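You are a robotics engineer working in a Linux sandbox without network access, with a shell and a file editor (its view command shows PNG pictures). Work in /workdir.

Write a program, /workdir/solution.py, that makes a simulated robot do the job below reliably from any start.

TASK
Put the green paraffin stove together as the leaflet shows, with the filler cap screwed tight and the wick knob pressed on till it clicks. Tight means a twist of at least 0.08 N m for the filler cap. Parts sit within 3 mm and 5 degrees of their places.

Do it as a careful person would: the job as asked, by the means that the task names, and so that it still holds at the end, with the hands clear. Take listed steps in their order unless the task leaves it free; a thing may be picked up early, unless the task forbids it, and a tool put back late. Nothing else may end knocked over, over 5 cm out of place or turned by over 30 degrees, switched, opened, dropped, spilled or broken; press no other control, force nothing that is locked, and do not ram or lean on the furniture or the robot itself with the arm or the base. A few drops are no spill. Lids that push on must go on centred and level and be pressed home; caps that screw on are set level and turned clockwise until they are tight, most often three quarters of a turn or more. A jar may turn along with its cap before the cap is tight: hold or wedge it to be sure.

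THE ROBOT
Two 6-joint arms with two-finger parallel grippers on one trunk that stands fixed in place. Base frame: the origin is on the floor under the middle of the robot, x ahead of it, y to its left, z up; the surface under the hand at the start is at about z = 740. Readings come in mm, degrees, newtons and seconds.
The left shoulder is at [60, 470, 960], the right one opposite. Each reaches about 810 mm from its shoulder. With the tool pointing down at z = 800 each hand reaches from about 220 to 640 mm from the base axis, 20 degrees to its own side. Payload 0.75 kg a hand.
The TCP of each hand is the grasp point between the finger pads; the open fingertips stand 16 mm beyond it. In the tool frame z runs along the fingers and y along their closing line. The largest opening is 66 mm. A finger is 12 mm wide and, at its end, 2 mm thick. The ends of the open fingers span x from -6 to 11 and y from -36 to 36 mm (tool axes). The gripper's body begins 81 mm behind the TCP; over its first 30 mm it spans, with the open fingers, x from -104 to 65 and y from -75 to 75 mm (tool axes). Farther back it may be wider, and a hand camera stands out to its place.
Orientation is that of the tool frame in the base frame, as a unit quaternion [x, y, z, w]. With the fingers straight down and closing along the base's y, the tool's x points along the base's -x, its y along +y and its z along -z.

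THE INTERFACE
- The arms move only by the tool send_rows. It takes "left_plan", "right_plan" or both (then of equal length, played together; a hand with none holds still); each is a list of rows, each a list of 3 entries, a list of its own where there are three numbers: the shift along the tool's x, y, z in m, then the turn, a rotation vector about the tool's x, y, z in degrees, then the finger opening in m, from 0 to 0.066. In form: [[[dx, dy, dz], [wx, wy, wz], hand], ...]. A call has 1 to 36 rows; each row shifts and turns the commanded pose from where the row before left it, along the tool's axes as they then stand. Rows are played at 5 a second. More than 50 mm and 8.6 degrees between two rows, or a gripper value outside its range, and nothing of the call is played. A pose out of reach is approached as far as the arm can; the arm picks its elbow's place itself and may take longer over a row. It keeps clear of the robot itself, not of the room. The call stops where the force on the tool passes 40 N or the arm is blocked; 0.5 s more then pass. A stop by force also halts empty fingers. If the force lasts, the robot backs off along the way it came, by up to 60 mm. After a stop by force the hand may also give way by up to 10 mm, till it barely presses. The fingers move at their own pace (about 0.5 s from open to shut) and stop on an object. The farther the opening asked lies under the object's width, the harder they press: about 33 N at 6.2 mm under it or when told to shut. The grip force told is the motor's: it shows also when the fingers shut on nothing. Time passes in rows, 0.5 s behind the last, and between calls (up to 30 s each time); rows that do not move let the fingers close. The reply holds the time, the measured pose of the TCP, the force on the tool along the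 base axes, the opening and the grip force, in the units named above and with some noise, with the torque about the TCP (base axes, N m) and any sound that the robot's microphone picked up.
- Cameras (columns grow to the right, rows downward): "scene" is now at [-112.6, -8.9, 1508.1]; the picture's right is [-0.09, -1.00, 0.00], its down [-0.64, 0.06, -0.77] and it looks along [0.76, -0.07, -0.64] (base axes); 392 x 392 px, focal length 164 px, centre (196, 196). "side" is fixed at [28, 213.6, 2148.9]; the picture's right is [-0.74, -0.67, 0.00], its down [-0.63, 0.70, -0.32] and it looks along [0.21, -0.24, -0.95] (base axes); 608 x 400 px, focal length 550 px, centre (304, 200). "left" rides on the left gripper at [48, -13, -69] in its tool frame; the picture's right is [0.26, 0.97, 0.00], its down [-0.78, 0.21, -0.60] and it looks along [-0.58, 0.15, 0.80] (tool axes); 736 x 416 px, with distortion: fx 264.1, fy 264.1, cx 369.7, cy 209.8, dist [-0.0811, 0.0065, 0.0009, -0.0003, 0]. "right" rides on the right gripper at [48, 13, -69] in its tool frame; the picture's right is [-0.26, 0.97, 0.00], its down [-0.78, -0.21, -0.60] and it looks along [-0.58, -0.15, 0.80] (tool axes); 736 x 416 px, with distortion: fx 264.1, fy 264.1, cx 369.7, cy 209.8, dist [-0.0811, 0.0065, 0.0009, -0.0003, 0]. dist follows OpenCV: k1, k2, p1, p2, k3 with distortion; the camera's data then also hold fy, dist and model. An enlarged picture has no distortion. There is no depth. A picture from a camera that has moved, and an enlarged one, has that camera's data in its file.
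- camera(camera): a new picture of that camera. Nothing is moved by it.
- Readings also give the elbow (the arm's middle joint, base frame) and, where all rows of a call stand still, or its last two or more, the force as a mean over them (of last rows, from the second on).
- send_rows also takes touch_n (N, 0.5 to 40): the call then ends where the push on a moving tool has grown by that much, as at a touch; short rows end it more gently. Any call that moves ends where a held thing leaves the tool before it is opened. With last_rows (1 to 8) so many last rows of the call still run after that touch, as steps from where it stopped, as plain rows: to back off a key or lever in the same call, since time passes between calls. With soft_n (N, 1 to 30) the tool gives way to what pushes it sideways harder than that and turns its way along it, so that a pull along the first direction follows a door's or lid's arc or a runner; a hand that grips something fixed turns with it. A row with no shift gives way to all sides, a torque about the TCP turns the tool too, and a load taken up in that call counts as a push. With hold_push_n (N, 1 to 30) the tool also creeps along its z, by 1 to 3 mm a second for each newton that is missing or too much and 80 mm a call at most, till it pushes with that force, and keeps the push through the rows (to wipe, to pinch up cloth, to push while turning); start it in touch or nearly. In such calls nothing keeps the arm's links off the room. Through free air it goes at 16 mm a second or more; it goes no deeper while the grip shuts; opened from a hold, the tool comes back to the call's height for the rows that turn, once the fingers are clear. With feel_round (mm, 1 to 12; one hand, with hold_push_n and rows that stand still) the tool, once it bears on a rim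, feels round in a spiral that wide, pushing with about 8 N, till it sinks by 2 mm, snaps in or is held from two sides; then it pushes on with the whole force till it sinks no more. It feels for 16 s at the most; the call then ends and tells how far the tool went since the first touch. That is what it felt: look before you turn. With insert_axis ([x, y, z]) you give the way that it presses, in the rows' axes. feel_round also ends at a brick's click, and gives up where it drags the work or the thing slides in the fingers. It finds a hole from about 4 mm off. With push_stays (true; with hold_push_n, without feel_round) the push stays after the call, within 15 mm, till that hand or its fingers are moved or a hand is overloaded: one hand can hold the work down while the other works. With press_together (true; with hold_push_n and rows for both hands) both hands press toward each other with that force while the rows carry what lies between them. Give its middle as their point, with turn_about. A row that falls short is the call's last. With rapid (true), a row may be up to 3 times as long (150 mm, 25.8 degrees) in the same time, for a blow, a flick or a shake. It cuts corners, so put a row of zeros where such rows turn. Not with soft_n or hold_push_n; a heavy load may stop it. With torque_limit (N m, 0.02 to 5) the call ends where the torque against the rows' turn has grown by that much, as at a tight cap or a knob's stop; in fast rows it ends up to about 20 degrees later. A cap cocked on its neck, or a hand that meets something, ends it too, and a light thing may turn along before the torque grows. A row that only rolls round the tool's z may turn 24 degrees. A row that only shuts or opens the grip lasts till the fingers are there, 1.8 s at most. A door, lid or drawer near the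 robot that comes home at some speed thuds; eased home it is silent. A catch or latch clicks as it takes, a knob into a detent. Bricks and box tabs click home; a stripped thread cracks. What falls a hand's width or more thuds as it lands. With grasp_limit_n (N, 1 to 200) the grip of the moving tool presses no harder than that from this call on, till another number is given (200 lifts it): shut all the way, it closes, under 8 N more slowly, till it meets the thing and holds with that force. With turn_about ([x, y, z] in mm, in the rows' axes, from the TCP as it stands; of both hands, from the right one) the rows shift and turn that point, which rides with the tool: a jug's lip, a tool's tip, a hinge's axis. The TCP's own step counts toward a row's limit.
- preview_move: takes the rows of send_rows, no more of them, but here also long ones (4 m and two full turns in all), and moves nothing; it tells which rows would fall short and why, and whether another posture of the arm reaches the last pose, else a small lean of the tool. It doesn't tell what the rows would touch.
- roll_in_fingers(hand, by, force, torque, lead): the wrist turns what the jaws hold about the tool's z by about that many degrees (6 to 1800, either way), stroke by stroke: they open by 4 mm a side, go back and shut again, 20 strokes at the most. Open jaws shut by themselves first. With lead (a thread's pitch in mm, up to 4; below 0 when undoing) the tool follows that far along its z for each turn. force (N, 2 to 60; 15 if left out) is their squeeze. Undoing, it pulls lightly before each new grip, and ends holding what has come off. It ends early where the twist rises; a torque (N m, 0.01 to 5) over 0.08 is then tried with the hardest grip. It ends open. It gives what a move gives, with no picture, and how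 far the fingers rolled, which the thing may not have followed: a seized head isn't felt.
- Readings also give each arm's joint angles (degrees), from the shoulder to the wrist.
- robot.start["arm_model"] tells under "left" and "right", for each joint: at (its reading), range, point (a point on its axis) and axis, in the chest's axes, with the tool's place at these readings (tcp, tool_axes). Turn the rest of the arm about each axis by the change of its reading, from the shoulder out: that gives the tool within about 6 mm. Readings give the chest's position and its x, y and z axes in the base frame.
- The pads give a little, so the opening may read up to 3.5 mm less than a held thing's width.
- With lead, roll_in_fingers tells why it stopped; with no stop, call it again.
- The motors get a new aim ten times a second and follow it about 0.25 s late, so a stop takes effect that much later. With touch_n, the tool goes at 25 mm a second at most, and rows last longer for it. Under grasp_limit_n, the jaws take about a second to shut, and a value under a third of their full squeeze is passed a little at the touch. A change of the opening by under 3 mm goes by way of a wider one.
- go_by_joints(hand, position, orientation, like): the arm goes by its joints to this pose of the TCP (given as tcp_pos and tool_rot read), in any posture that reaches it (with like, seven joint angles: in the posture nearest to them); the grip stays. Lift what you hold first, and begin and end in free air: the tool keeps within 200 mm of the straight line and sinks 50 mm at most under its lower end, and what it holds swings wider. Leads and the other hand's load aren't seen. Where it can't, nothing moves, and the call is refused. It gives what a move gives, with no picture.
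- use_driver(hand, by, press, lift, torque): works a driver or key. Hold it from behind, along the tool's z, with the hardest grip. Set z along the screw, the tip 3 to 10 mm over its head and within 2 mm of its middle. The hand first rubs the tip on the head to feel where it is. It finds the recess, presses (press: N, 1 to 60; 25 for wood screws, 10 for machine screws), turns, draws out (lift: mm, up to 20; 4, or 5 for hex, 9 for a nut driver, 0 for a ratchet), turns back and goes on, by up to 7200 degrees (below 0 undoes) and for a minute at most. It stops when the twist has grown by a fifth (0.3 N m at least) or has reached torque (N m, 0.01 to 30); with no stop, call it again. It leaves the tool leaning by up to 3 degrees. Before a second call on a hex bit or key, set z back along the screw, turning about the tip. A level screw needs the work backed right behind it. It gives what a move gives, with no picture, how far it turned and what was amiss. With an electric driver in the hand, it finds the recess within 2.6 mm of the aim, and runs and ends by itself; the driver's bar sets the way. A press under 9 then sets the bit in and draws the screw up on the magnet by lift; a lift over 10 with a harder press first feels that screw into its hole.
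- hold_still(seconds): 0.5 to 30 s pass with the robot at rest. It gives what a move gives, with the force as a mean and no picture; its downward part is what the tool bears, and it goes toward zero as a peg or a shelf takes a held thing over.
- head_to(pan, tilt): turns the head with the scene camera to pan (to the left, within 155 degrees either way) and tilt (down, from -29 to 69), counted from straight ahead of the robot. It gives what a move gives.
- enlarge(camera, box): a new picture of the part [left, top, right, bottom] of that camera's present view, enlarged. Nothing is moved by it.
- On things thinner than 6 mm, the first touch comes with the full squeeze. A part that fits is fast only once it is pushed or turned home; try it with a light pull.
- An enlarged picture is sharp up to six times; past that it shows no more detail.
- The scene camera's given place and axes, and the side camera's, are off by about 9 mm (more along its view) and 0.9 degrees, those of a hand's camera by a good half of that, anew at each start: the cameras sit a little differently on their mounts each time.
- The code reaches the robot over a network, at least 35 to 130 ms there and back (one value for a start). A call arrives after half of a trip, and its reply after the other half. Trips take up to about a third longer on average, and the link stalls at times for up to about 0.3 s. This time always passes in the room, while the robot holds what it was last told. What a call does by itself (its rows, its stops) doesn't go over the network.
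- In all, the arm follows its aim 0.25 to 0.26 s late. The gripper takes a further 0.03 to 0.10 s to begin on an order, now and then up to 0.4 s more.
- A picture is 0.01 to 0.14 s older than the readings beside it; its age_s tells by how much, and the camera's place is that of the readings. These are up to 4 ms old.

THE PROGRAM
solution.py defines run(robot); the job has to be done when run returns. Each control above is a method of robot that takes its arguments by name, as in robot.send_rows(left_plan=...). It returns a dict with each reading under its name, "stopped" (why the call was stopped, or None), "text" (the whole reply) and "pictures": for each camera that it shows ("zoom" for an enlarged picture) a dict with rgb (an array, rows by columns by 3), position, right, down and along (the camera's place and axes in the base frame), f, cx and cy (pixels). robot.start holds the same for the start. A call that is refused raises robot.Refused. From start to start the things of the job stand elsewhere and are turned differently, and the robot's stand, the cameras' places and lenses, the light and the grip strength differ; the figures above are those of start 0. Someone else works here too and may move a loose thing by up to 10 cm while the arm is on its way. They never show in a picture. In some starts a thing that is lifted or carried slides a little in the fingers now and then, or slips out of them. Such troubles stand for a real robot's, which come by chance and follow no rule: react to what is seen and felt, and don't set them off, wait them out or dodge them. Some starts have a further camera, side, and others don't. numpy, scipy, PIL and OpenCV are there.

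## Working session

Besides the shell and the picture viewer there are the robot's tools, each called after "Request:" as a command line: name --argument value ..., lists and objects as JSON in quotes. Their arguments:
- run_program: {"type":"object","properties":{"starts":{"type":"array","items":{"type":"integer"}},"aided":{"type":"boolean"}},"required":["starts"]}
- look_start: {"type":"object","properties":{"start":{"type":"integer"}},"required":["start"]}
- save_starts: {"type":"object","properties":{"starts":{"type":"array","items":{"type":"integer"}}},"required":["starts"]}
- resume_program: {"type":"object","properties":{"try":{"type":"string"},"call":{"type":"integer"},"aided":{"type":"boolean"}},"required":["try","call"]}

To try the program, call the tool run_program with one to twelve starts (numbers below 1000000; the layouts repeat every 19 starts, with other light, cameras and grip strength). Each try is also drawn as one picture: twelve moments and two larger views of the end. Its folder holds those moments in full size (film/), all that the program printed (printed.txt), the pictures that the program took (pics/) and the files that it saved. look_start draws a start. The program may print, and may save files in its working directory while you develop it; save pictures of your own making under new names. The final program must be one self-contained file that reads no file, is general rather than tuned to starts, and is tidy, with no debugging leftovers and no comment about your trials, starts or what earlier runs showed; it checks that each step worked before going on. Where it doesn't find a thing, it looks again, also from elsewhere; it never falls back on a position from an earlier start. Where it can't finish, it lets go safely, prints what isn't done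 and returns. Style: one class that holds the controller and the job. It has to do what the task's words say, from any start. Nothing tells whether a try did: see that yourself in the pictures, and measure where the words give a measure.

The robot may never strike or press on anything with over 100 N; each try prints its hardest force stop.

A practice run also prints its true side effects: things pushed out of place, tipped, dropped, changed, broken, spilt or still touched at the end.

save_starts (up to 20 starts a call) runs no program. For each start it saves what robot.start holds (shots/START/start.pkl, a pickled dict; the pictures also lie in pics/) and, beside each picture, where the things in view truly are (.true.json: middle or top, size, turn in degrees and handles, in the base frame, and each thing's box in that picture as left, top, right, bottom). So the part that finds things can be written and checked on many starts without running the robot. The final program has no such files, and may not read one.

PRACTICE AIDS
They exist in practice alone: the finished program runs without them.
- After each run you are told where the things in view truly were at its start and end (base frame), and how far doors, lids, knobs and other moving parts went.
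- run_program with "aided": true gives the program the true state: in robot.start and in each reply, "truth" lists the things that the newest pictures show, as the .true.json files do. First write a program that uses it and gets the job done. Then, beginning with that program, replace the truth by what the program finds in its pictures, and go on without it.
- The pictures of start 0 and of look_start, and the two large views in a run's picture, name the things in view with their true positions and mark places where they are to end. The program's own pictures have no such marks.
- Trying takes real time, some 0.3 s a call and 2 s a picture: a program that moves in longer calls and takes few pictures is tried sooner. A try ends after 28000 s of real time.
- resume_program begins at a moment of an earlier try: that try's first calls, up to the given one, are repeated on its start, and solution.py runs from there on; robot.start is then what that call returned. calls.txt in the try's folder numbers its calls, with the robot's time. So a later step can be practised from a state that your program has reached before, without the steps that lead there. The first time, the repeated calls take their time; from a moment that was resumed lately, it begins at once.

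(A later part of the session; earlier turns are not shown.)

```bash
cd /workdir; cat src/20_arm.py src/30_see.py
```

```text
class StoveAssembler:
    def __init__(self, robot):
        self.robot = robot
        self.reply = robot.start
        self.random = np.random.default_rng(0)
        self.arms = [self.make_arm("left", -1), self.make_arm("right", 1)]
        self.tank, self.board, self.holders = None, None, []
        self.active, self.clicked = None, False
        self.parts = [Record(kind=kind, pose=None, last=None, goal=None, seated=False, relays=0) for kind in
                      (CAP, KNOB, NARROW, WIDE, SPREADER, SHIELD, POST, POST, POST, SUPPORT)]

    # ------------------------------------------------------------------ kinematics

    def make_arm(self, name, side):
        start = self.robot.start
        model = start["arm_model"][name]
        tool = pose(np.array(model["tool_axes"]).T, start[name + "_tcp_pos"])
        tool[:3, :3] = from_rotvec(to_rotvec(tool[:3, :3] @ TOOL_DOWN)) @ TOOL_DOWN
        mount = inverse(tool) @ self.given_pose(start["pictures"][name])
        arm = Record(name=name, side=side, opening=FULL_OPENING, lens=start["pictures"][name],
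                     shoulder=np.array(SHOULDER) * [1, -side, 1], given_mount=mount, mount=mount,
                     offsets=np.zeros(6), base=np.eye(4), slack=np.full(6, 0.5), held=None, grip=None, match=0.0)
        arm.command = self.joints(arm)
        return arm

    @staticmethod
    def given_pose(picture):
        u, _, vt = np.linalg.svd(np.array([picture[k] for k in ("right", "down", "along")]).T)
        return pose(u @ vt, picture["position"])

    @staticmethod
    def forward(arm, q):
        """Tool pose of the ideal arm."""
        R = turn(2, arm.side * q[0]) @ turn(1, q[1])
        elbow = arm.shoulder + R @ UPPER_ARM
        R = R @ turn(1, q[2] - 90)
        wrist = elbow + R[:, 0] * FOREARM
        R = R @ turn(0, arm.side * q[3]) @ turn(1, q[4]) @ turn(0, arm.side * q[5])
        return pose(R @ TOOL_AXES, wrist + R[:, 0] * WRIST)

    @staticmethod
    def backward(arm, T):
        """Joint angles of the ideal arm, elbow up; None beyond its reach."""
        w = T[:3, 3] - WRIST * T[:3, 2] - arm.shoulder
        span, upper = np.linalg.norm(w), np.linalg.norm(UPPER_ARM)
        if not 50 < span < upper + FOREARM:
            return None
        crook = np.arctan2(UPPER_ARM[0], UPPER_ARM[2])
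        at_shoulder = np.arccos((upper ** 2 + span ** 2 - FOREARM ** 2) / (2 * upper * span))
        at_elbow = np.arccos((upper ** 2 + FOREARM ** 2 - span ** 2) / (2 * upper * FOREARM))
        q = np.degrees([np.arctan2(w[1], w[0]),
                        np.arctan2(np.hypot(w[0], w[1]), w[2]) - at_shoulder - crook,
                        np.pi - at_elbow + crook])
        M = (turn(2, q[0]) @ turn(1, q[1] + q[2] - 90)).T @ T[:3, :3] @ TOOL_AXES.T
        wrist = np.degrees([np.arctan2(M[1, 0], -M[2, 0]), np.arccos(np.clip(M[0, 0], -1, 1)),
                            np.arctan2(M[0, 1], M[0, 2])])
        return np.r_[q, wrist] * [arm.side, 1, 1, arm.side, 1, arm.side]

    def joints(self, arm):
        """The joint readings, refined by the finer reading of the tool's pose."""
        q = np.delete(np.array(self.reply[arm.name + "_joint angles"], float), 2)
        R = self.forward(arm, q)[:3, :3]
        R = R @ from_rotvec(to_rotvec(R.T @ from_quaternion(self.reply[arm.name + "_tool_rot"])) / 2)
        fine = self.backward(arm, pose(R, self.reply[arm.name + "_tcp_pos"]))
        return fine if fine is not None and np.abs(fine - q).max() < 2 else q

    def tool(self, arm, q=None):
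        """Where the tool truly is at these joint readings."""
        return arm.base @ self.forward(arm, (self.joints(arm) if q is None else q) + arm.offsets)

    def solve(self, arm, T, margin=0.0):
        """Joint readings that truly put the tool at T; None if out of the usable range."""
        q = self.backward(arm, inverse(arm.base) @ T)
        if q is None:
            return None
        q = q - arm.offsets
        return q if np.all(q > JOINT_LOW + margin) and np.all(q < JOINT_HIGH - margin) else None

    # ---------------------------------------------------------------------- motion

    def play(self, arm, commands, rest=1, **options):
        """Sends the arm through these joint commands."""
        poses = [self.forward(arm, q) for q in [arm.command] + list(commands)]
        steps = []
        for A, B in zip(poses, poses[1:]):
            d = difference(A, B).round(7)
            count = int(max(np.linalg.norm(d[:3]) / 48, np.linalg.norm(d[3:]) / (8.4 if d[:5].any() else 23))) + 1
            steps += [(from_rotvec(d[3:] * k / count).T @ d[:3] / count, d[3:] / count)
                      for k in range(count)]
        steps += [(np.zeros(3), np.zeros(3))] * rest
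        rows = [[(shift / 1000).tolist(), w.tolist(), arm.opening / 1000] for shift, w in steps]
        for first in range(0, len(rows), 36):
            self.reply = self.robot.send_rows(**{arm.name + "_plan": rows[first:first + 36]}, **options)
            self.clicked |= any(sound in str(self.reply.get("heard")) for sound in ("snap", "click"))
            if self.reply["stopped"]:
                reason = self.reply["stopped"]
                self.anchor(arm)
                raise Trouble("the %s arm was stopped: %s" % (arm.name, reason))
        if len(commands):
            arm.command = commands[-1]

    def lags(self, arm, q):
        """How far each joint rests from its command after turning forward, and the width of
        the slack that friction gives it; arm.slack runs from 0 there to 1 after turning back."""
        T = self.forward(arm, q)
        lever = np.linalg.norm((T[:3, 3] - 0.4 * WRIST * T[:3, 2] - arm.shoulder)[:2])
        return (np.array([-0.08, (lever - 430) / 400, 0.2, -0.17, -0.27, -0.17]),
                np.array([0.2, 1.05 + lever / 370, 0.42, 0.34, 0.54, 0.34]))

    def follow(self, arm, path, rest=1):
        """Moves along a path of joint readings, leading each joint through its slack."""
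        last = self.joints(arm)
        forward, width = self.lags(arm, last)
        drift, commands = last - arm.command - forward - arm.slack * width, []
        for q in path:
            arm.slack = arm.slack + np.clip(np.abs(q - last) / 0.2, 0, 1) * ((q < last) - arm.slack)
            forward, width = self.lags(arm, q)
            drift, last = 0.85 * drift, q
            commands.append(q - forward - arm.slack * width - drift)
        self.play(arm, commands, rest)

    def sweep(self, arm, corners, pace=30.0):
        """Path that runs straight in joint space from corner to corner."""
        path = []
        for a, b in zip(corners, corners[1:]):
            d = difference(self.forward(arm, a), self.forward(arm, b))
            count = int(max(np.linalg.norm(d[:3]), 4.5 * np.linalg.norm(d[3:]),
                            4.5 * np.abs(b - a).max()) / pace) + 1
            path += [a + (b - a) * k / count for k in range(1, count + 1)]
        return path

    def anchor(self, arm):
        """Makes the robot's commanded pose known again, by commanding it outright."""
        forward, width = self.lags(arm, self.joints(arm))
        arm.command, arm.slack = self.joints(arm) - forward - width / 2, np.full(6, 0.5)
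        T = self.forward(arm, arm.command)
        w = to_rotvec(T[:3, :3] @ TOOL_DOWN)
        half = np.radians(np.linalg.norm(w)) / 2
        (x, y, z), s = unit(w) * np.sin(half), np.cos(half)
        try:
            self.reply = self.robot.go_by_joints(
                hand=arm.name, position=T[:3, 3].tolist(), orientation=[-z, s, x, -y],
                like=np.insert(arm.command, 2, 0.0).tolist())
        except self.robot.Refused:
            arm.command = self.joints(arm)

    def set_fingers(self, arm, opening, **options):
        """Opens or shuts the fingers; returns the width that they came to."""
        arm.opening = float(np.clip(opening, 0, FULL_OPENING))
        self.play(arm, [], rest=3, **options)
        return self.reply[arm.name + "_gripper_width"]

    def reach(self, arm, T):
        goal = self.solve(arm, T, -6)
        if goal is None:
            raise Trouble("a pose is out of the %s arm's reach" % arm.name)
        return goal

    def jacobian(self, arm, q, point):
        """Shift of a point of the tool, and the tool's turn, for a degree of each joint."""
        T, columns = self.tool(arm, q), []
        for step in 0.01 * np.eye(6):
            B = self.tool(arm, q + step)
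            columns.append(np.r_[apply(B, point) - apply(T, point), to_rotvec(B[:3, :3] @ T[:3, :3].T)])
        return np.array(columns).T / 0.01

    def turn_joints(self, arm, change, rows=1, **options):
        """Turns the joints by so much from where they are, taking up their slack first."""
        width = self.lags(arm, self.joints(arm))[1]
        take_up = np.clip(np.abs(change) / 0.08, 0, 1) * (arm.slack - (change < 0))
        start, arm.slack = arm.command + 0.9 * take_up * width, arm.slack - take_up
        self.play(arm, [start + change * (k + 1) / rows for k in range(rows)], rest=0, **options)

    def step_to(self, arm, T, point=PAD, pace=4.0):
        """One step that brings a point of the tool to where it is at T.  The roll joints, which
        move by jerks, and the heavy ones, if they had to reverse, are spared small corrections."""
        q = self.joints(arm)
        wanted = self.reach(arm, T) - q
        reverses = np.abs(arm.slack - (wanted < 0)) > 0.5
        free = np.abs(wanted) >= np.where(reverses, [0, 0.45, 0.3, 0.5, 0, 0.6], [0, 0, 0, 0.5, 0, 0.6])
        J = self.jacobian(arm, q, point) * np.c_[[1, 1, 0.5, 0.7, 0.7, 0.3]]
        change = np.zeros(6)
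        change[free] = np.linalg.lstsq(J[:, free], J @ wanted, rcond=None)[0]
        self.turn_joints(arm, change, int(np.linalg.norm(J[:3] @ change / [1, 1, 0.5]) / pace) + 1)
        stuck = (np.abs(change) > 0.06) & ((self.joints(arm) - q) * change < 0.25 * change ** 2)
        arm.slack = arm.slack + stuck * np.sign(change) * [0.1, 0.08, 0.1, 0.1, 0.1, 0.1]

    def miss(self, arm, T, point=PAD):
        """How far a point of the tool is beside, and above, where it would be at T."""
        error = apply(self.tool(arm), point) - apply(T, point)
        return np.hypot(*error[:2]), error[2]

    def settle(self, arm, T, point=PAD, within=0.7, heights=(-1.0, 1.0)):
        """Steps on until a point of the tool is within so much of where it would be at T."""
        for _ in range(8):
            beside, above = self.miss(arm, T, point)
            if beside < within and heights[0] < above < heights[1]:
                break
            self.step_to(arm, lifted(T, np.clip(above - 0.5, 0.6 * heights[0], 0.5 * heights[1])), point)

    def glide(self, arm, T, stride=12.0, point=PAD):
        """Goes straight to T in short steps, each correcting the one before."""
        A = self.tool(arm)
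        w, shift = to_rotvec(T[:3, :3] @ A[:3, :3].T), T[:3, 3] - A[:3, 3]
        count = int(max(np.linalg.norm(shift), 2 * np.linalg.norm(w)) / stride) + 1
        for s in np.arange(1, count + 1) / count:
            self.step_to(arm, pose(from_rotvec(w * s) @ A[:3, :3], A[:3, 3] + shift * s), point, stride / 2.5)
    # -------------------------------------------------------------------- pictures

    def snap(self, arm, points=None):
        """Picture of the hand camera, enlarged on these points or showing all it can."""
        height, width = arm.lens["rgb"].shape[:2]
        low, high = np.zeros(2), np.array([width, height], float)
        if points is not None:
            c = apply(inverse(self.tool(arm) @ arm.mount), points)
            x = np.clip(c[:, :2] / np.maximum(c[:, 2:], 5), -1.6, 1.6)
            r2 = (x ** 2).sum(1, keepdims=True)
            k1, k2 = arm.lens.get("dist", (0, 0))[:2]
            u = x * (1 + k1 * r2 + k2 * r2 ** 2) * arm.lens["f"] + [arm.lens["cx"], arm.lens["cy"]]
            u = np.clip(u, low, high)
            half = high / 2 * np.clip((np.ptp(u, axis=0) / high).max(), 1 / 5, 1)
            middle = np.clip((u.min(0) + u.max(0)) / 2, half, high - half)
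            low, high = middle - half, middle + half
        shot = self.robot.enlarge(camera=arm.name, box=[int(round(v)) for v in np.r_[low, high]])
        view = self.prepare(shot["pictures"]["zoom"])
        view.arm, view.opening = arm, self.reply[arm.name + "_gripper_width"]
        view.q = self.backward(arm, view.pose @ inverse(arm.given_mount))
        if view.q is None:
            view.q = self.joints(arm)
        view.tool = self.tool(arm, view.q)
        view.pose = view.tool @ arm.mount
        return view

    def prepare(self, picture):
        image = cv2.GaussianBlur(np.asarray(picture["rgb"], np.float32), (0, 0), 0.8)
        green = (image[..., 1] - image[..., 0]) / (image.sum(2) + 40)
        return Record(image=image, green=green, f=picture["f"], pose=self.given_pose(picture),
                      centre=np.array([picture["cx"], picture["cy"]]) - 0.5,
                      size=np.array(image.shape[1::-1]), arm=None, clear=None)

    @staticmethod
    def pixels(view, points, T=None):
        """Where points (given in frame T) show in a view."""
        c = apply(inverse(view.pose) if T is None else inverse(view.pose) @ T, points)
        return c[..., :2] / np.maximum(c[..., 2:], 1.0) * view.f + view.centre

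    @staticmethod
    def inside(view, u, margin=3):
        return np.all((u > margin) & (u < view.size - 1 - margin), axis=-1)

    @staticmethod
    def sample(image, u):
        u = np.asarray(u, np.float32)
        flat = u.reshape(-1, u.shape[-2], 2)
        values = cv2.remap(image, flat, None, cv2.INTER_LINEAR, borderMode=cv2.BORDER_REPLICATE)
        return values.reshape(u.shape[:-1] + image.shape[2:])

    # ---------------------------------------------------------- outlines and fitting

    @staticmethod
    def behind_tubes(points, eye, tubes):
        """Which points these tubes hide from the eye (all in the tubes' frame)."""
        hidden = np.zeros(len(points), bool)
        ray = eye - points
        rise = np.where(np.abs(ray[:, 2]) < 1e-6, 1e-6, ray[:, 2])
        flat = np.maximum((ray[:, :2] ** 2).sum(1), 1e-9)
        for t in tubes:
            ends = np.sort([(t.low + 0.05 - points[:, 2]) / rise, (t.high - 0.05 - points[:, 2]) / rise], 0)
            first, last = np.maximum(ends[0], 0), np.minimum(ends[1], 1)
            start = points[:, :2] - t.at[:2]
            nearest = np.clip(-(start * ray[:, :2]).sum(1) / flat, first, last)
            r = [np.linalg.norm(start + s[:, None] * ray[:, :2], axis=1) for s in (nearest, first, last)]
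            hidden |= (first < last) & (r[0] < t.radius - 0.1) & (np.maximum(r[1], r[2]) > t.bore + 0.1)
        return hidden

    @staticmethod
    def behind_fingers(view, points):
        """Which points (base frame) the view's own fingers hide."""
        hidden = np.zeros(len(points), bool)
        if view.arm is None:
            return hidden
        to_tool = inverse(view.tool)
        for side in (-1, 1):
            fold = lambda p: apply(to_tool, p) * [1, side, 1] - [0, view.opening / 2, 0]
            here, there = (fold(p) @ FINGER_FACES[:, :3].T - FINGER_FACES[:, 3]
                           for p in (points, view.pose[:3, 3]))
            cross = here / np.where(np.abs(here - there) < 1e-9, 1e-9, here - there)
            enter = np.where((here > 0) & (there <= 0), cross, 0).max(1)
            leave = np.where((here <= 0) & (there > 0), cross, 1).min(1)
            hidden |= (enter < leave) & ~((here > 0) & (there > 0)).any(1)
        return hidden

    def outline(self, shape, T, view, screens=()):
        """Points and directions, in its own frame, of the edges that a shape at T shows."""
        eye = apply(inverse(T), view.pose[:3, 3])
        points, along = [], []
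        for t in shape.tubes:
            for code, r, z in (("t", t.radius, t.high), ("i", t.bore, t.high), ("b", t.radius, t.low)):
                if code in t.edges:
                    e = ring(int(14 + 7 * np.sqrt(r)))
                    points.append(t.at + r * e + UP * z)
                    along.append(np.cross(UP, e))
            to_eye = (eye - t.at)[:2]
            if "s" in t.edges and np.linalg.norm(to_eye) > 1.2 * t.radius:
                spread = np.degrees(np.arccos(t.radius / np.linalg.norm(to_eye)))
                count = int(3 + (t.high - t.low) / 3.5)
                heights = t.low + (t.high - t.low) * (np.arange(count) + 0.5) / count
                for angle in (-spread, spread):
                    foot = t.at + t.radius * turn(2, angle) @ unit(np.r_[to_eye, 0])
                    points.append(foot + np.outer(heights, UP))
                    along.append(np.tile(UP, (count, 1)))
        for a, b in shape.lines:
            count = int(4 + np.linalg.norm(b - a) / 2.5)
            points.append(a + np.outer((np.arange(count) + 0.5) / count, b - a))
            along.append(np.tile(unit(b - a), (count, 1)))
        points, along = np.concatenate(points), np.concatenate(along)
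        world = apply(T, points)
        seen = self.inside(view, self.pixels(view, world)) & ~self.behind_tubes(points, eye, shape.tubes)
        if shape.tubes:
            seen &= ~self.behind_fingers(view, world)
        for other, S in screens:
            seen &= ~self.behind_tubes(apply(inverse(S), world), apply(inverse(S), view.pose[:3, 3]), other.tubes)
        return points[seen], along[seen]

    def normals(self, view, points, along, T):
        u = self.pixels(view, points, T)
        tangent = unit(self.pixels(view, points + 0.1 * along, T) - u)
        return u, np.c_[tangent[:, 1], -tangent[:, 0]]

    def find_edges(self, view, u, normal, reach):
        """Offsets and strengths of the four clearest edges on each normal."""
        s = np.arange(-int(2 * reach) - 3, int(2 * reach) + 4) / 2
        tangent = np.c_[-normal[:, 1], normal[:, 0]]
        left, middle, right = (self.sample(view.image, (u + o * tangent)[:, None] + s[:, None] * normal[:, None])
                               for o in (-1.5, 0, 1.5))
        mean = (left + middle + right) / 3
        across = np.linalg.norm(mean[:, 4:] - mean[:, :-4], axis=2)
        sideways = np.linalg.norm(right - left, axis=2)[:, 3:-3] / 1.5
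        a, b, c = across[:, :-2], across[:, 1:-1], across[:, 2:]
        strength = np.where((b >= a) & (b > c), np.maximum(b - 1.2 * sideways - 2, 0), 0)
        offset = s[3:-3] + 0.25 * (a - c) / np.minimum(a - 2 * b + c, -1e-6)
        best = np.argsort(-strength, axis=1)[:, :4]
        return np.take_along_axis(offset, best, 1), np.take_along_axis(strength, best, 1)

    def refine(self, shape, T, view, prior, spread, reaches, screens=()):
        """Pulls a shape's pose onto the edges in a view; spread is the doubt about the prior.
        The support is the share of the outline that ends up on an edge."""
        stiffness, pivot = np.diag(1 / np.square(spread)), pose(p=shape.pivot)
        fit = Record(pose=T, support=0.0, count=0, information=np.zeros((6, 6)))
        for reach in reaches:
            points, along = self.outline(shape, fit.pose, view, screens)
            if len(points) < 8:
                break
            u, normal = self.normals(view, points, along, fit.pose)
            scale = view.f / np.linalg.norm(apply(fit.pose, points) - view.pose[:3, 3], axis=1)
            window, noise = np.maximum(reach * scale, 1.8), 0.45 + 0.1 * scale
            offset, strength = self.find_edges(view, u, normal, window.max())
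            clarity = strength / (strength + 12)
            J = np.stack([((self.pixels(view, points - shape.pivot, fit.pose @ pivot @ nudge(e)) - u)
                           * normal).sum(1) / 0.01 for e in 0.01 * np.eye(6)], 1)
            strayed, d = difference(prior @ pivot, fit.pose @ pivot), np.zeros(6)
            for share in (0.6, 0.45, 0.3, 0.25, 0.2):
                miss = offset - (J @ d)[:, None]
                weight = clarity / (1 + (miss / np.maximum(share * window, noise)[:, None]) ** 2) ** 2
                pick = weight.argmax(1)[:, None]
                weight, found = (np.take_along_axis(v, pick, 1)[:, 0] for v in (weight, offset))
                weighted = J.T * (weight / (2 * noise) ** 2)
                fit.information = weighted @ J
                d = np.linalg.solve(fit.information + stiffness, weighted @ found - stiffness @ strayed)
            fit.pose = fit.pose @ pivot @ nudge(d) @ inverse(pivot)
            on_edge = (np.abs(offset - (J @ d)[:, None]) < 1.5 * noise[:, None]) * np.minimum(2.5 * clarity, 1)
            fit.support, fit.count = on_edge.max(1).mean(), len(J)
        return fit
```

```bash
cd /workdir; cat src/40_cal.py src/50_plan.py
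```

```text
    # ----------------------------------------------------------------- calibration

    def ortho(self, view, image, height, corner, shape, step):
        """A picture laid onto a level plane, and the mask of what it covers."""
        x, y = np.meshgrid(*(corner[k] + step * np.arange(shape[k]) for k in (0, 1)), indexing="ij")
        points = np.dstack([x, y, np.full(x.shape, height)])
        u = self.pixels(view, points)
        return self.sample(image, u), self.inside(view, u), points

    def spot_tank(self, view, floor, around, reach):
        """Rough place of the tank, a green disc with a bare middle, and how well it matches."""
        step, half = 4.0, 31
        size = int(reach / step) + half
        corner = np.array(around[:2]) - step * size
        green, covered, _ = self.ortho(view, view.green, floor + 62, corner, (2 * size + 1,) * 2, step)
        r = step * np.hypot(*np.mgrid[-half:half + 1, -half:half + 1])
        zones = [(r < 46, -0.4), ((r > 60) & (r < 98), 0.5), ((r > 110) & (r < 122), -0.1)]
        template = sum(weight * zone / zone.sum() for zone, weight in zones).astype(np.float32)
        greenness = (np.clip((green - 0.015) / 0.02, -1, 1) * covered).astype(np.float32)
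        score = cv2.matchTemplate(greenness, template, cv2.TM_CCORR)
        peak = np.unravel_index(score.argmax(), score.shape)
        return np.r_[corner + step * (np.array(peak) + half), floor], score.max()

    def find_tank(self):
        """Finds the tank roughly with the head camera, turning the head if need be."""
        floor = 740.0 + BOARD_THICKNESS
        for pan, tilt in ((5, 52), (35, 50), (-30, 50), (0, 35)):
            self.reply = self.robot.head_to(pan=pan, tilt=tilt)
            size = self.robot.start["pictures"]["scene"]["rgb"].shape[0]
            shot = self.robot.enlarge(camera="scene", box=[size // 4] * 2 + [3 * size // 4] * 2)
            place, score = self.spot_tank(self.prepare(shot["pictures"]["zoom"]), floor, (480, 0), 520)
            if score > 0.55:
                self.tank = self.board = pose(p=place)
                return
        raise Trouble("the tank isn't to be seen")

    def aim(self, arm, target, R, distance):
        """Tool pose of orientation R whose camera sees the target between the fingertips."""
        sight = R @ arm.mount[:3, :3] @ unit(np.array([0.05, -0.27, 1]) * [-arm.side, 1, 1])
        return pose(R, target - distance * sight - R @ arm.mount[:3, 3]), sight

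    def calibration_postures(self, arm, count):
        """Postures, as unlike each other as may be, that look at the tank from safely above."""
        target, columns, found = apply(self.tank, [0, 0, 65]), self.ground(), []
        for _ in range(6000):
            heading, lean, roll = self.random.uniform([-180, 0, -180], [180, 50, 180])
            R = turn(2, heading) @ turn(1, lean) @ turn(2, roll) @ TOOL_DOWN
            distance = self.random.uniform(190, 420)
            T, sight = self.aim(arm, target, R, distance)
            q = self.solve(arm, T, 6)
            if q is not None and sight[2] < -0.55 and self.clearance(arm, T, columns) > 35:
                found.append((distance, q))
        if len(found) < count:
            raise Trouble("the %s hand can't get a look at the tank" % arm.name)
        found = np.array([q for _, q in sorted(found, key=lambda f: f[0])[:max(len(found) // 2, count)]])
        scaled = found * [1.5, 1, 0.7, 1, 0.8, 0.3]
        chosen = [np.abs(found[:, 3:6:2]).sum(1).argmin()]
        while len(chosen) < count:
            chosen.append(np.linalg.norm(scaled[:, None] - scaled[chosen], axis=2).min(1).argmax())
        return sorted(found[chosen], key=lambda q: q[5])

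    def sight_tank(self, arm, doubt):
        """Fits the tank in a new picture, however far off the arm's model still is."""
        edge = apply(self.tank, np.r_[ring(12) * (108 + doubt) + UP * 50, ring(12) * 85 + UP * 90])
        view = self.snap(arm, edge)
        place, score = self.spot_tank(view, self.tank[2, 3], self.tank[:3, 3], 90)
        start, fits = pose(self.tank[:3, :3], place), []
        for yaw in (0, -7, 7, -14, 14) + tuple(range(20, 345, 8)):
            T = start @ pose(turn(2, yaw))
            fits.append(self.refine(TANK_SHAPE, T, view, T, [20, 20, 20, 6, 6, 6],
                                    (9, 7, 5, 4, 3, 2, 1.5, 1, 0.6, 0.5)))
            if fits[-1].support > 0.75 or score < 0.3:
                break
        return view, max(fits, key=lambda fit: fit.support)

    def sight_fingers(self, arm):
        """Ties the camera to the fingers, by their edges in its picture."""
        view = self.snap(arm, apply(self.tool(arm), block((-12, 16), (-48, 48), (-15, 20))))
        shape = finger_shape(view.opening)
        fit = self.refine(shape, view.tool, view, view.tool, [2.5, 2.5, 2, 0.7, 0.7, 2.5],
                          (4, 3, 2, 1.2, 0.7, 0.4, 0.3))
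        if fit.support > 0.6:
            self.add_sighting(view, fit, shape)

    def calibrate(self):
        """Finds the joints' true zeros, the cameras' true mounts and the tank's pose."""
        self.sightings, self.rough_tank, self.model = [], self.tank, np.zeros(40)
        for arm in self.arms:
            good = 0
            for q in self.calibration_postures(arm, 11):
                self.travel(arm, q)
                view, fit = self.sight_tank(arm, 45 if good < 3 else 12)
                if fit.support > 0.62 and fit.count > 200:
                    good += 1
                    self.add_sighting(view, fit, TANK_SHAPE)
                    if good in (5, 7):
                        self.sight_fingers(arm)
            if good < 5:
                raise Trouble("the %s hand camera can't make out the tank" % arm.name)

    def add_sighting(self, view, fit, shape):
        pivot = pose(p=shape.pivot)
        doubt = np.linalg.inv(fit.information + 1e-4 * np.eye(6)) + np.diag(np.square([0.25] * 3 + [0.08] * 3))
        self.sightings.append(Record(arm=view.arm, q=view.q, shape=shape, pivot=pivot,
                                     seen=inverse(view.pose) @ fit.pose @ pivot,
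                                     whiten=np.linalg.inv(np.linalg.cholesky(doubt))))
        self.adjust()

    def set_model(self, x):
        self.tank = self.board = self.rough_tank @ pose(turn(2, x[3]), x[:3])
        for arm, v in zip(self.arms, x[4:].reshape(2, 18)):
            arm.offsets, arm.mount = v[:6], arm.given_mount @ nudge(v[6:12])
            arm.base = pose(p=arm.shoulder) @ nudge(v[12:]) @ pose(p=-arm.shoulder)

    def misfits(self, x):
        self.set_model(x)
        return np.array([s.whiten @ difference(
            (self.tool(s.arm, s.q) if s.shape is TANK_SHAPE else np.eye(4)) @ s.arm.mount @ s.seen,
            (self.tank if s.shape is TANK_SHAPE else np.eye(4)) @ s.pivot) for s in self.sightings])

    def adjust(self):
        """Robust least squares of the model over all sightings."""
        per_arm = [1.5, 1.0, 1.2, 3, 2.5, 3] + [4, 4, 6, 1.2, 1.2, 1.2] + [1.5, 1.5, 1.5, 0.15, 0.15, 0.1]
        stiffness = np.diag(1 / np.square([40, 40, 10, 8] + 2 * per_arm))
        x = self.model
        for step in range(5):
            r = self.misfits(x)
            if step in (0, 2):
                J = np.stack([(self.misfits(x + e) - r).ravel() / 0.01 for e in 0.01 * np.eye(40)], 1)
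            weight = np.repeat(1 / (1 + (r ** 2).sum(1) / 16) if step > 1 else np.ones(len(r)), 6)
            x = x - np.linalg.solve((J.T * weight) @ J + stiffness, (J.T * weight) @ r.ravel() + stiffness @ x)
        self.model = x
        self.set_model(x)


    # ---------------------------------------------------------------- keeping clear

    def things(self, without=None):
        """The shapes and poses of the tank and of all parts found."""
        things = [(TANK_SHAPE, self.tank)] if without is not TANK_SHAPE else []
        return things + [(part.kind.shape, self.place_of(part)) for part in self.parts
                         if part.pose is not None and part is not without]

    def place_of(self, part):
        for arm in self.arms:
            if arm.held is part:
                return self.tool(arm) @ arm.grip
        return part.pose

    def obstacles(self, without=None):
        """All that stands on the board, the tank's chocks and the posts' holders included."""
        return self.columns(self.things(without) + [(CHOCKS, self.board)] + [(HOLDER, T) for T in self.holders])

    @staticmethod
    def columns(things):
        """Shapes as upright columns: x, y, radius, bore and top of each."""
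        columns = []
        for shape, T in things:
            slant = np.hypot(T[0, 2], T[1, 2])
            for t in shape.tubes:
                count = int(slant * (t.high - t.low) / 8)
                for height in np.linspace(t.high, t.low, count + 1):
                    x, y, z = apply(T, t.at + UP * height)
                    columns.append((x, y, t.radius, t.bore * (count == 0), z + slant * t.radius))
        return np.array(columns)

    def ground(self, without=None):
        """The obstacles; while a part is missing, all ground counts as being as high as a post."""
        if all(part.pose is not None for part in self.parts):
            return self.obstacles(without)
        return np.r_[self.obstacles(without), [[*self.tank[:2, 3], 520, 0, self.tank[2, 3] + 115]]]

    def room(self, points, columns):
        """The least distance from these points to the columns or to the leaflet."""
        r = np.hypot(points[:, :1] - columns[:, 0], points[:, 1:2] - columns[:, 1])
        beside = np.maximum(r - columns[:, 2], np.where(columns[:, 3] > 0, columns[:, 3] - r, -99))
        above = points[:, 2:] - columns[:, 4]
        distance = np.where((beside > 0) & (above > 0), np.hypot(beside, above), np.maximum(beside, above))
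        x, y, z = apply(inverse(self.board), points).T
        return min(distance.min(), np.max([215 + 0.33 * z - x, np.abs(y) - 290, z - 265], axis=0).min())

    @staticmethod
    def finger_points(opening):
        return FINGER_POINTS + np.outer(np.repeat([-1, 1], len(FINGER_POINTS) // 2), [0, opening / 2, 0])

    @staticmethod
    def hull(kind):
        """Points around a part, in its own frame."""
        return np.concatenate([t.at + t.radius * ring(int(3 + t.radius / 2.5)) + UP * z
                               for t in kind.shape.tubes[:4] for z in (t.low, t.high)])

    def clearance(self, arm, T, columns):
        """Room around the hand, and around what it holds, at this tool pose."""
        points = [self.finger_points(arm.opening if arm.held is None else arm.held.kind.width), BODY_POINTS]
        if arm.held is not None:
            points.append(apply(arm.grip, self.hull(arm.held.kind)))
        points = apply(T, np.concatenate(points))
        return min(self.room(points, columns), points[:, 2].min() - self.tank[2, 3])

    def raised(self, arm, q, height):
        """Path that lifts the tool without turning it, drawing in where the reach ends."""
        T, path = self.tool(arm, q), []
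        inward = unit((arm.shoulder - T[:3, 3] + WRIST * T[:3, 2]) * [1, 1, 0])
        for rise in np.linspace(0, height, int(height / 16) + 2)[1:] if height > 1 else []:
            for _ in range(25):
                q = self.solve(arm, lifted(T, rise), -5)
                if q is not None:
                    path.append(q)
                    break
                T = pose(p=3 * inward) @ T
        return path

    def travel(self, arm, goal):
        """Goes to a posture through free air, over whatever stands in the way."""
        self.make_way(arm)
        columns, ends = self.ground(arm.held), [self.joints(arm), goal]
        tools = [self.tool(arm, q) for q in ends]
        tight = [self.clearance(arm, T, columns) for T in tools]
        heights = [T[2, 3] for T in tools]
        best = (-np.inf, None)
        for level in min(heights) + np.array([0, 25, 50, 80, 110, 140, 175, 210, 250, 300]):
            up, down = ([q] + self.raised(arm, q, level - h) for q, h in zip(ends, heights))
            across = self.sweep(arm, [up[-1], down[-1]], 30 if arm.held is None else 22)
            spare = np.inf
            for q in up[2::2] + across + down[2::2]:
                T = self.tool(arm, q)
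                moved = [np.linalg.norm((T - E)[:2, 3]) + 60 * np.abs(T - E)[:3, :3].max() for E in tools]
                wanted = min([TRAVEL_ROOM] + [c - 2 + 0.3 * d for c, d in zip(tight, moved)])
                spare = min(spare, self.clearance(arm, T, columns) - wanted)
            if spare > best[0]:
                best = (spare, up[1:] + up[-1:] + across + down[::-1])
            if spare >= 0:
                break
        if best[0] < -TRAVEL_ROOM / 2:
            raise Trouble("there is no free way for the %s hand" % arm.name)
        self.follow(arm, best[1])

    def make_way(self, arm):
        """Parks the other arm before this one moves."""
        other = self.arms[arm is self.arms[0]]
        if self.active is other:
            self.travel(other, PARKED)
        self.active = arm

    # ------------------------------------------------------------- choosing a grasp

    @staticmethod
    def grasp(hold, heading, lean):
        """Tool pose in a part's frame, leaning towards the heading, the camera on its low side."""
        return pose(turn(2, heading)) @ pose(turn(1, -lean) @ TOOL_DOWN, hold) @ pose(p=-PAD)

    @staticmethod
    def headings(kind, hold):
        if kind is SUPPORT:
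            return np.array([60, 180, 300]) + (0 if hold[0] > 0 else 180)
        return np.arange(0, 360, 12)

    def strain(self, arm, kind, T, rise, columns, leeway=0.0):
        """How awkward a tool pose is to work at, and to leave straight upward; inf if impossible."""
        postures = [self.solve(arm, T, -leeway)]
        if postures[0] is None:
            return np.inf
        postures.append(self.solve(arm, lifted(T, rise), -2 - leeway))
        if postures[1] is None:
            return np.inf
        body = apply(T, BODY_POINTS)
        fingers = apply(T, self.finger_points(kind.width + min(kind.gap, NARROW_GAP)))
        room = min(self.room(fingers, columns), self.room(body, columns) - 4, body[:, 2].min() - self.tank[2, 3] - 4)
        room += leeway
        if room < 2:
            return np.inf
        q = np.array(postures)
        slack = np.minimum(q - JOINT_LOW, JOINT_HIGH - q).min()
        return 60 / min(room, 20) + 1.2 * max(8 - slack, 0) + abs(q[0, 3]) / 12 + abs(q[0, 5]) / 60

    def options(self, part, place, rise):
        """For each arm, hold and lean, the best heading to handle the part at this place."""
        kind, columns, found = part.kind, self.obstacles(part), {}
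        for arm in self.arms:
            for hold in kind.holds:
                for lean in range(kind.leans[0], kind.leans[1] + 1, 5):
                    cost, heading = min((self.strain(arm, kind, place @ self.grasp(hold, h, lean), rise, columns), h)
                                        for h in self.headings(kind, hold))
                    if cost < np.inf:
                        found[arm.name, hold, lean] = Record(arm=arm, hold=hold, lean=lean, heading=heading,
                                                             cost=cost + lean / 10 + (lean / 30) ** 4)
        return found

    @staticmethod
    def pair(picks, puts):
        """The cheapest way to pick up and put down with one grasp, and what it costs."""
        costs = {key: pick.cost + puts[key].cost for key, pick in picks.items() if key in puts}
        key = min(costs, key=costs.get, default=None)
        return (np.inf, None) if key is None else (costs[key], picks[key])

    def free_spots(self, part):
        """Places on the board, between the two arms, where a part may stand for a while."""
        columns, spots = self.obstacles(part) * [1, 1, 1, 0, 1], []
        inset = min(part.kind.rim[0], 45) + 8
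        for x in np.arange(BOARD[0][0] + inset, BOARD[0][1] - inset, 12):
            for y in np.arange(BOARD[1][0] + inset, BOARD[1][1] - inset, 12):
                place = self.board @ pose(p=(x, y, 0))
                far = max(np.linalg.norm((place[:3, 3] - arm.shoulder)[:2]) for arm in self.arms)
                room = self.room(place[None, :3, 3], columns) - part.kind.rim[0]
                if room > 10:
                    spots.append((far - 2.5 * min(room, 40), place))
        chosen = []
        for _, place in sorted(spots, key=lambda spot: spot[0]):
            if len(chosen) < 5 and all(np.linalg.norm((place - other)[:2, 3]) > 45 for other in chosen):
                chosen.append(place)
        return chosen

    def plan(self, part, seat):
        """The grasp for the next move of a part, and the spot to relay it by, if it needs one."""
        picks = self.options(part, part.pose, self.way_out(part, part.pose))
        puts = self.options(part, seat, self.way_out(part, seat))
        if part.kind is CAP:
            least = min((put.lean for put in puts.values()), default=0)
            puts = {key: put for key, put in puts.items() if put.lean == least}
        best, spot = self.pair(picks, puts), None
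        if best[0] > RELAY_COST + 12:
            for place in self.free_spots(part):
                there = self.options(part, place, 25)
                first, second = self.pair(picks, there), self.pair(there, puts)
                cost = max(first[0], second[0]) + RELAY_COST * (1 + part.relays)
                if cost < best[0]:
                    best, spot = (cost, first[1]), place
        return Record(part=part, cost=best[0], way=best[1], spot=spot)

    def way_out(self, part, place):
        """How far a part at this place must rise straight up to be free of what is around it."""
        columns = self.obstacles(part)
        off_axis = np.hypot(*(columns[:, :2] - place[:2, 3]).T)
        near = (off_axis < part.kind.rim[0] + 4) | (off_axis < columns[:, 2] + part.kind.rim[0] + 2) & (columns[:, 3] == 0)
        return np.r_[columns[near, 4] - place[2, 3], 0].max() + 14
```

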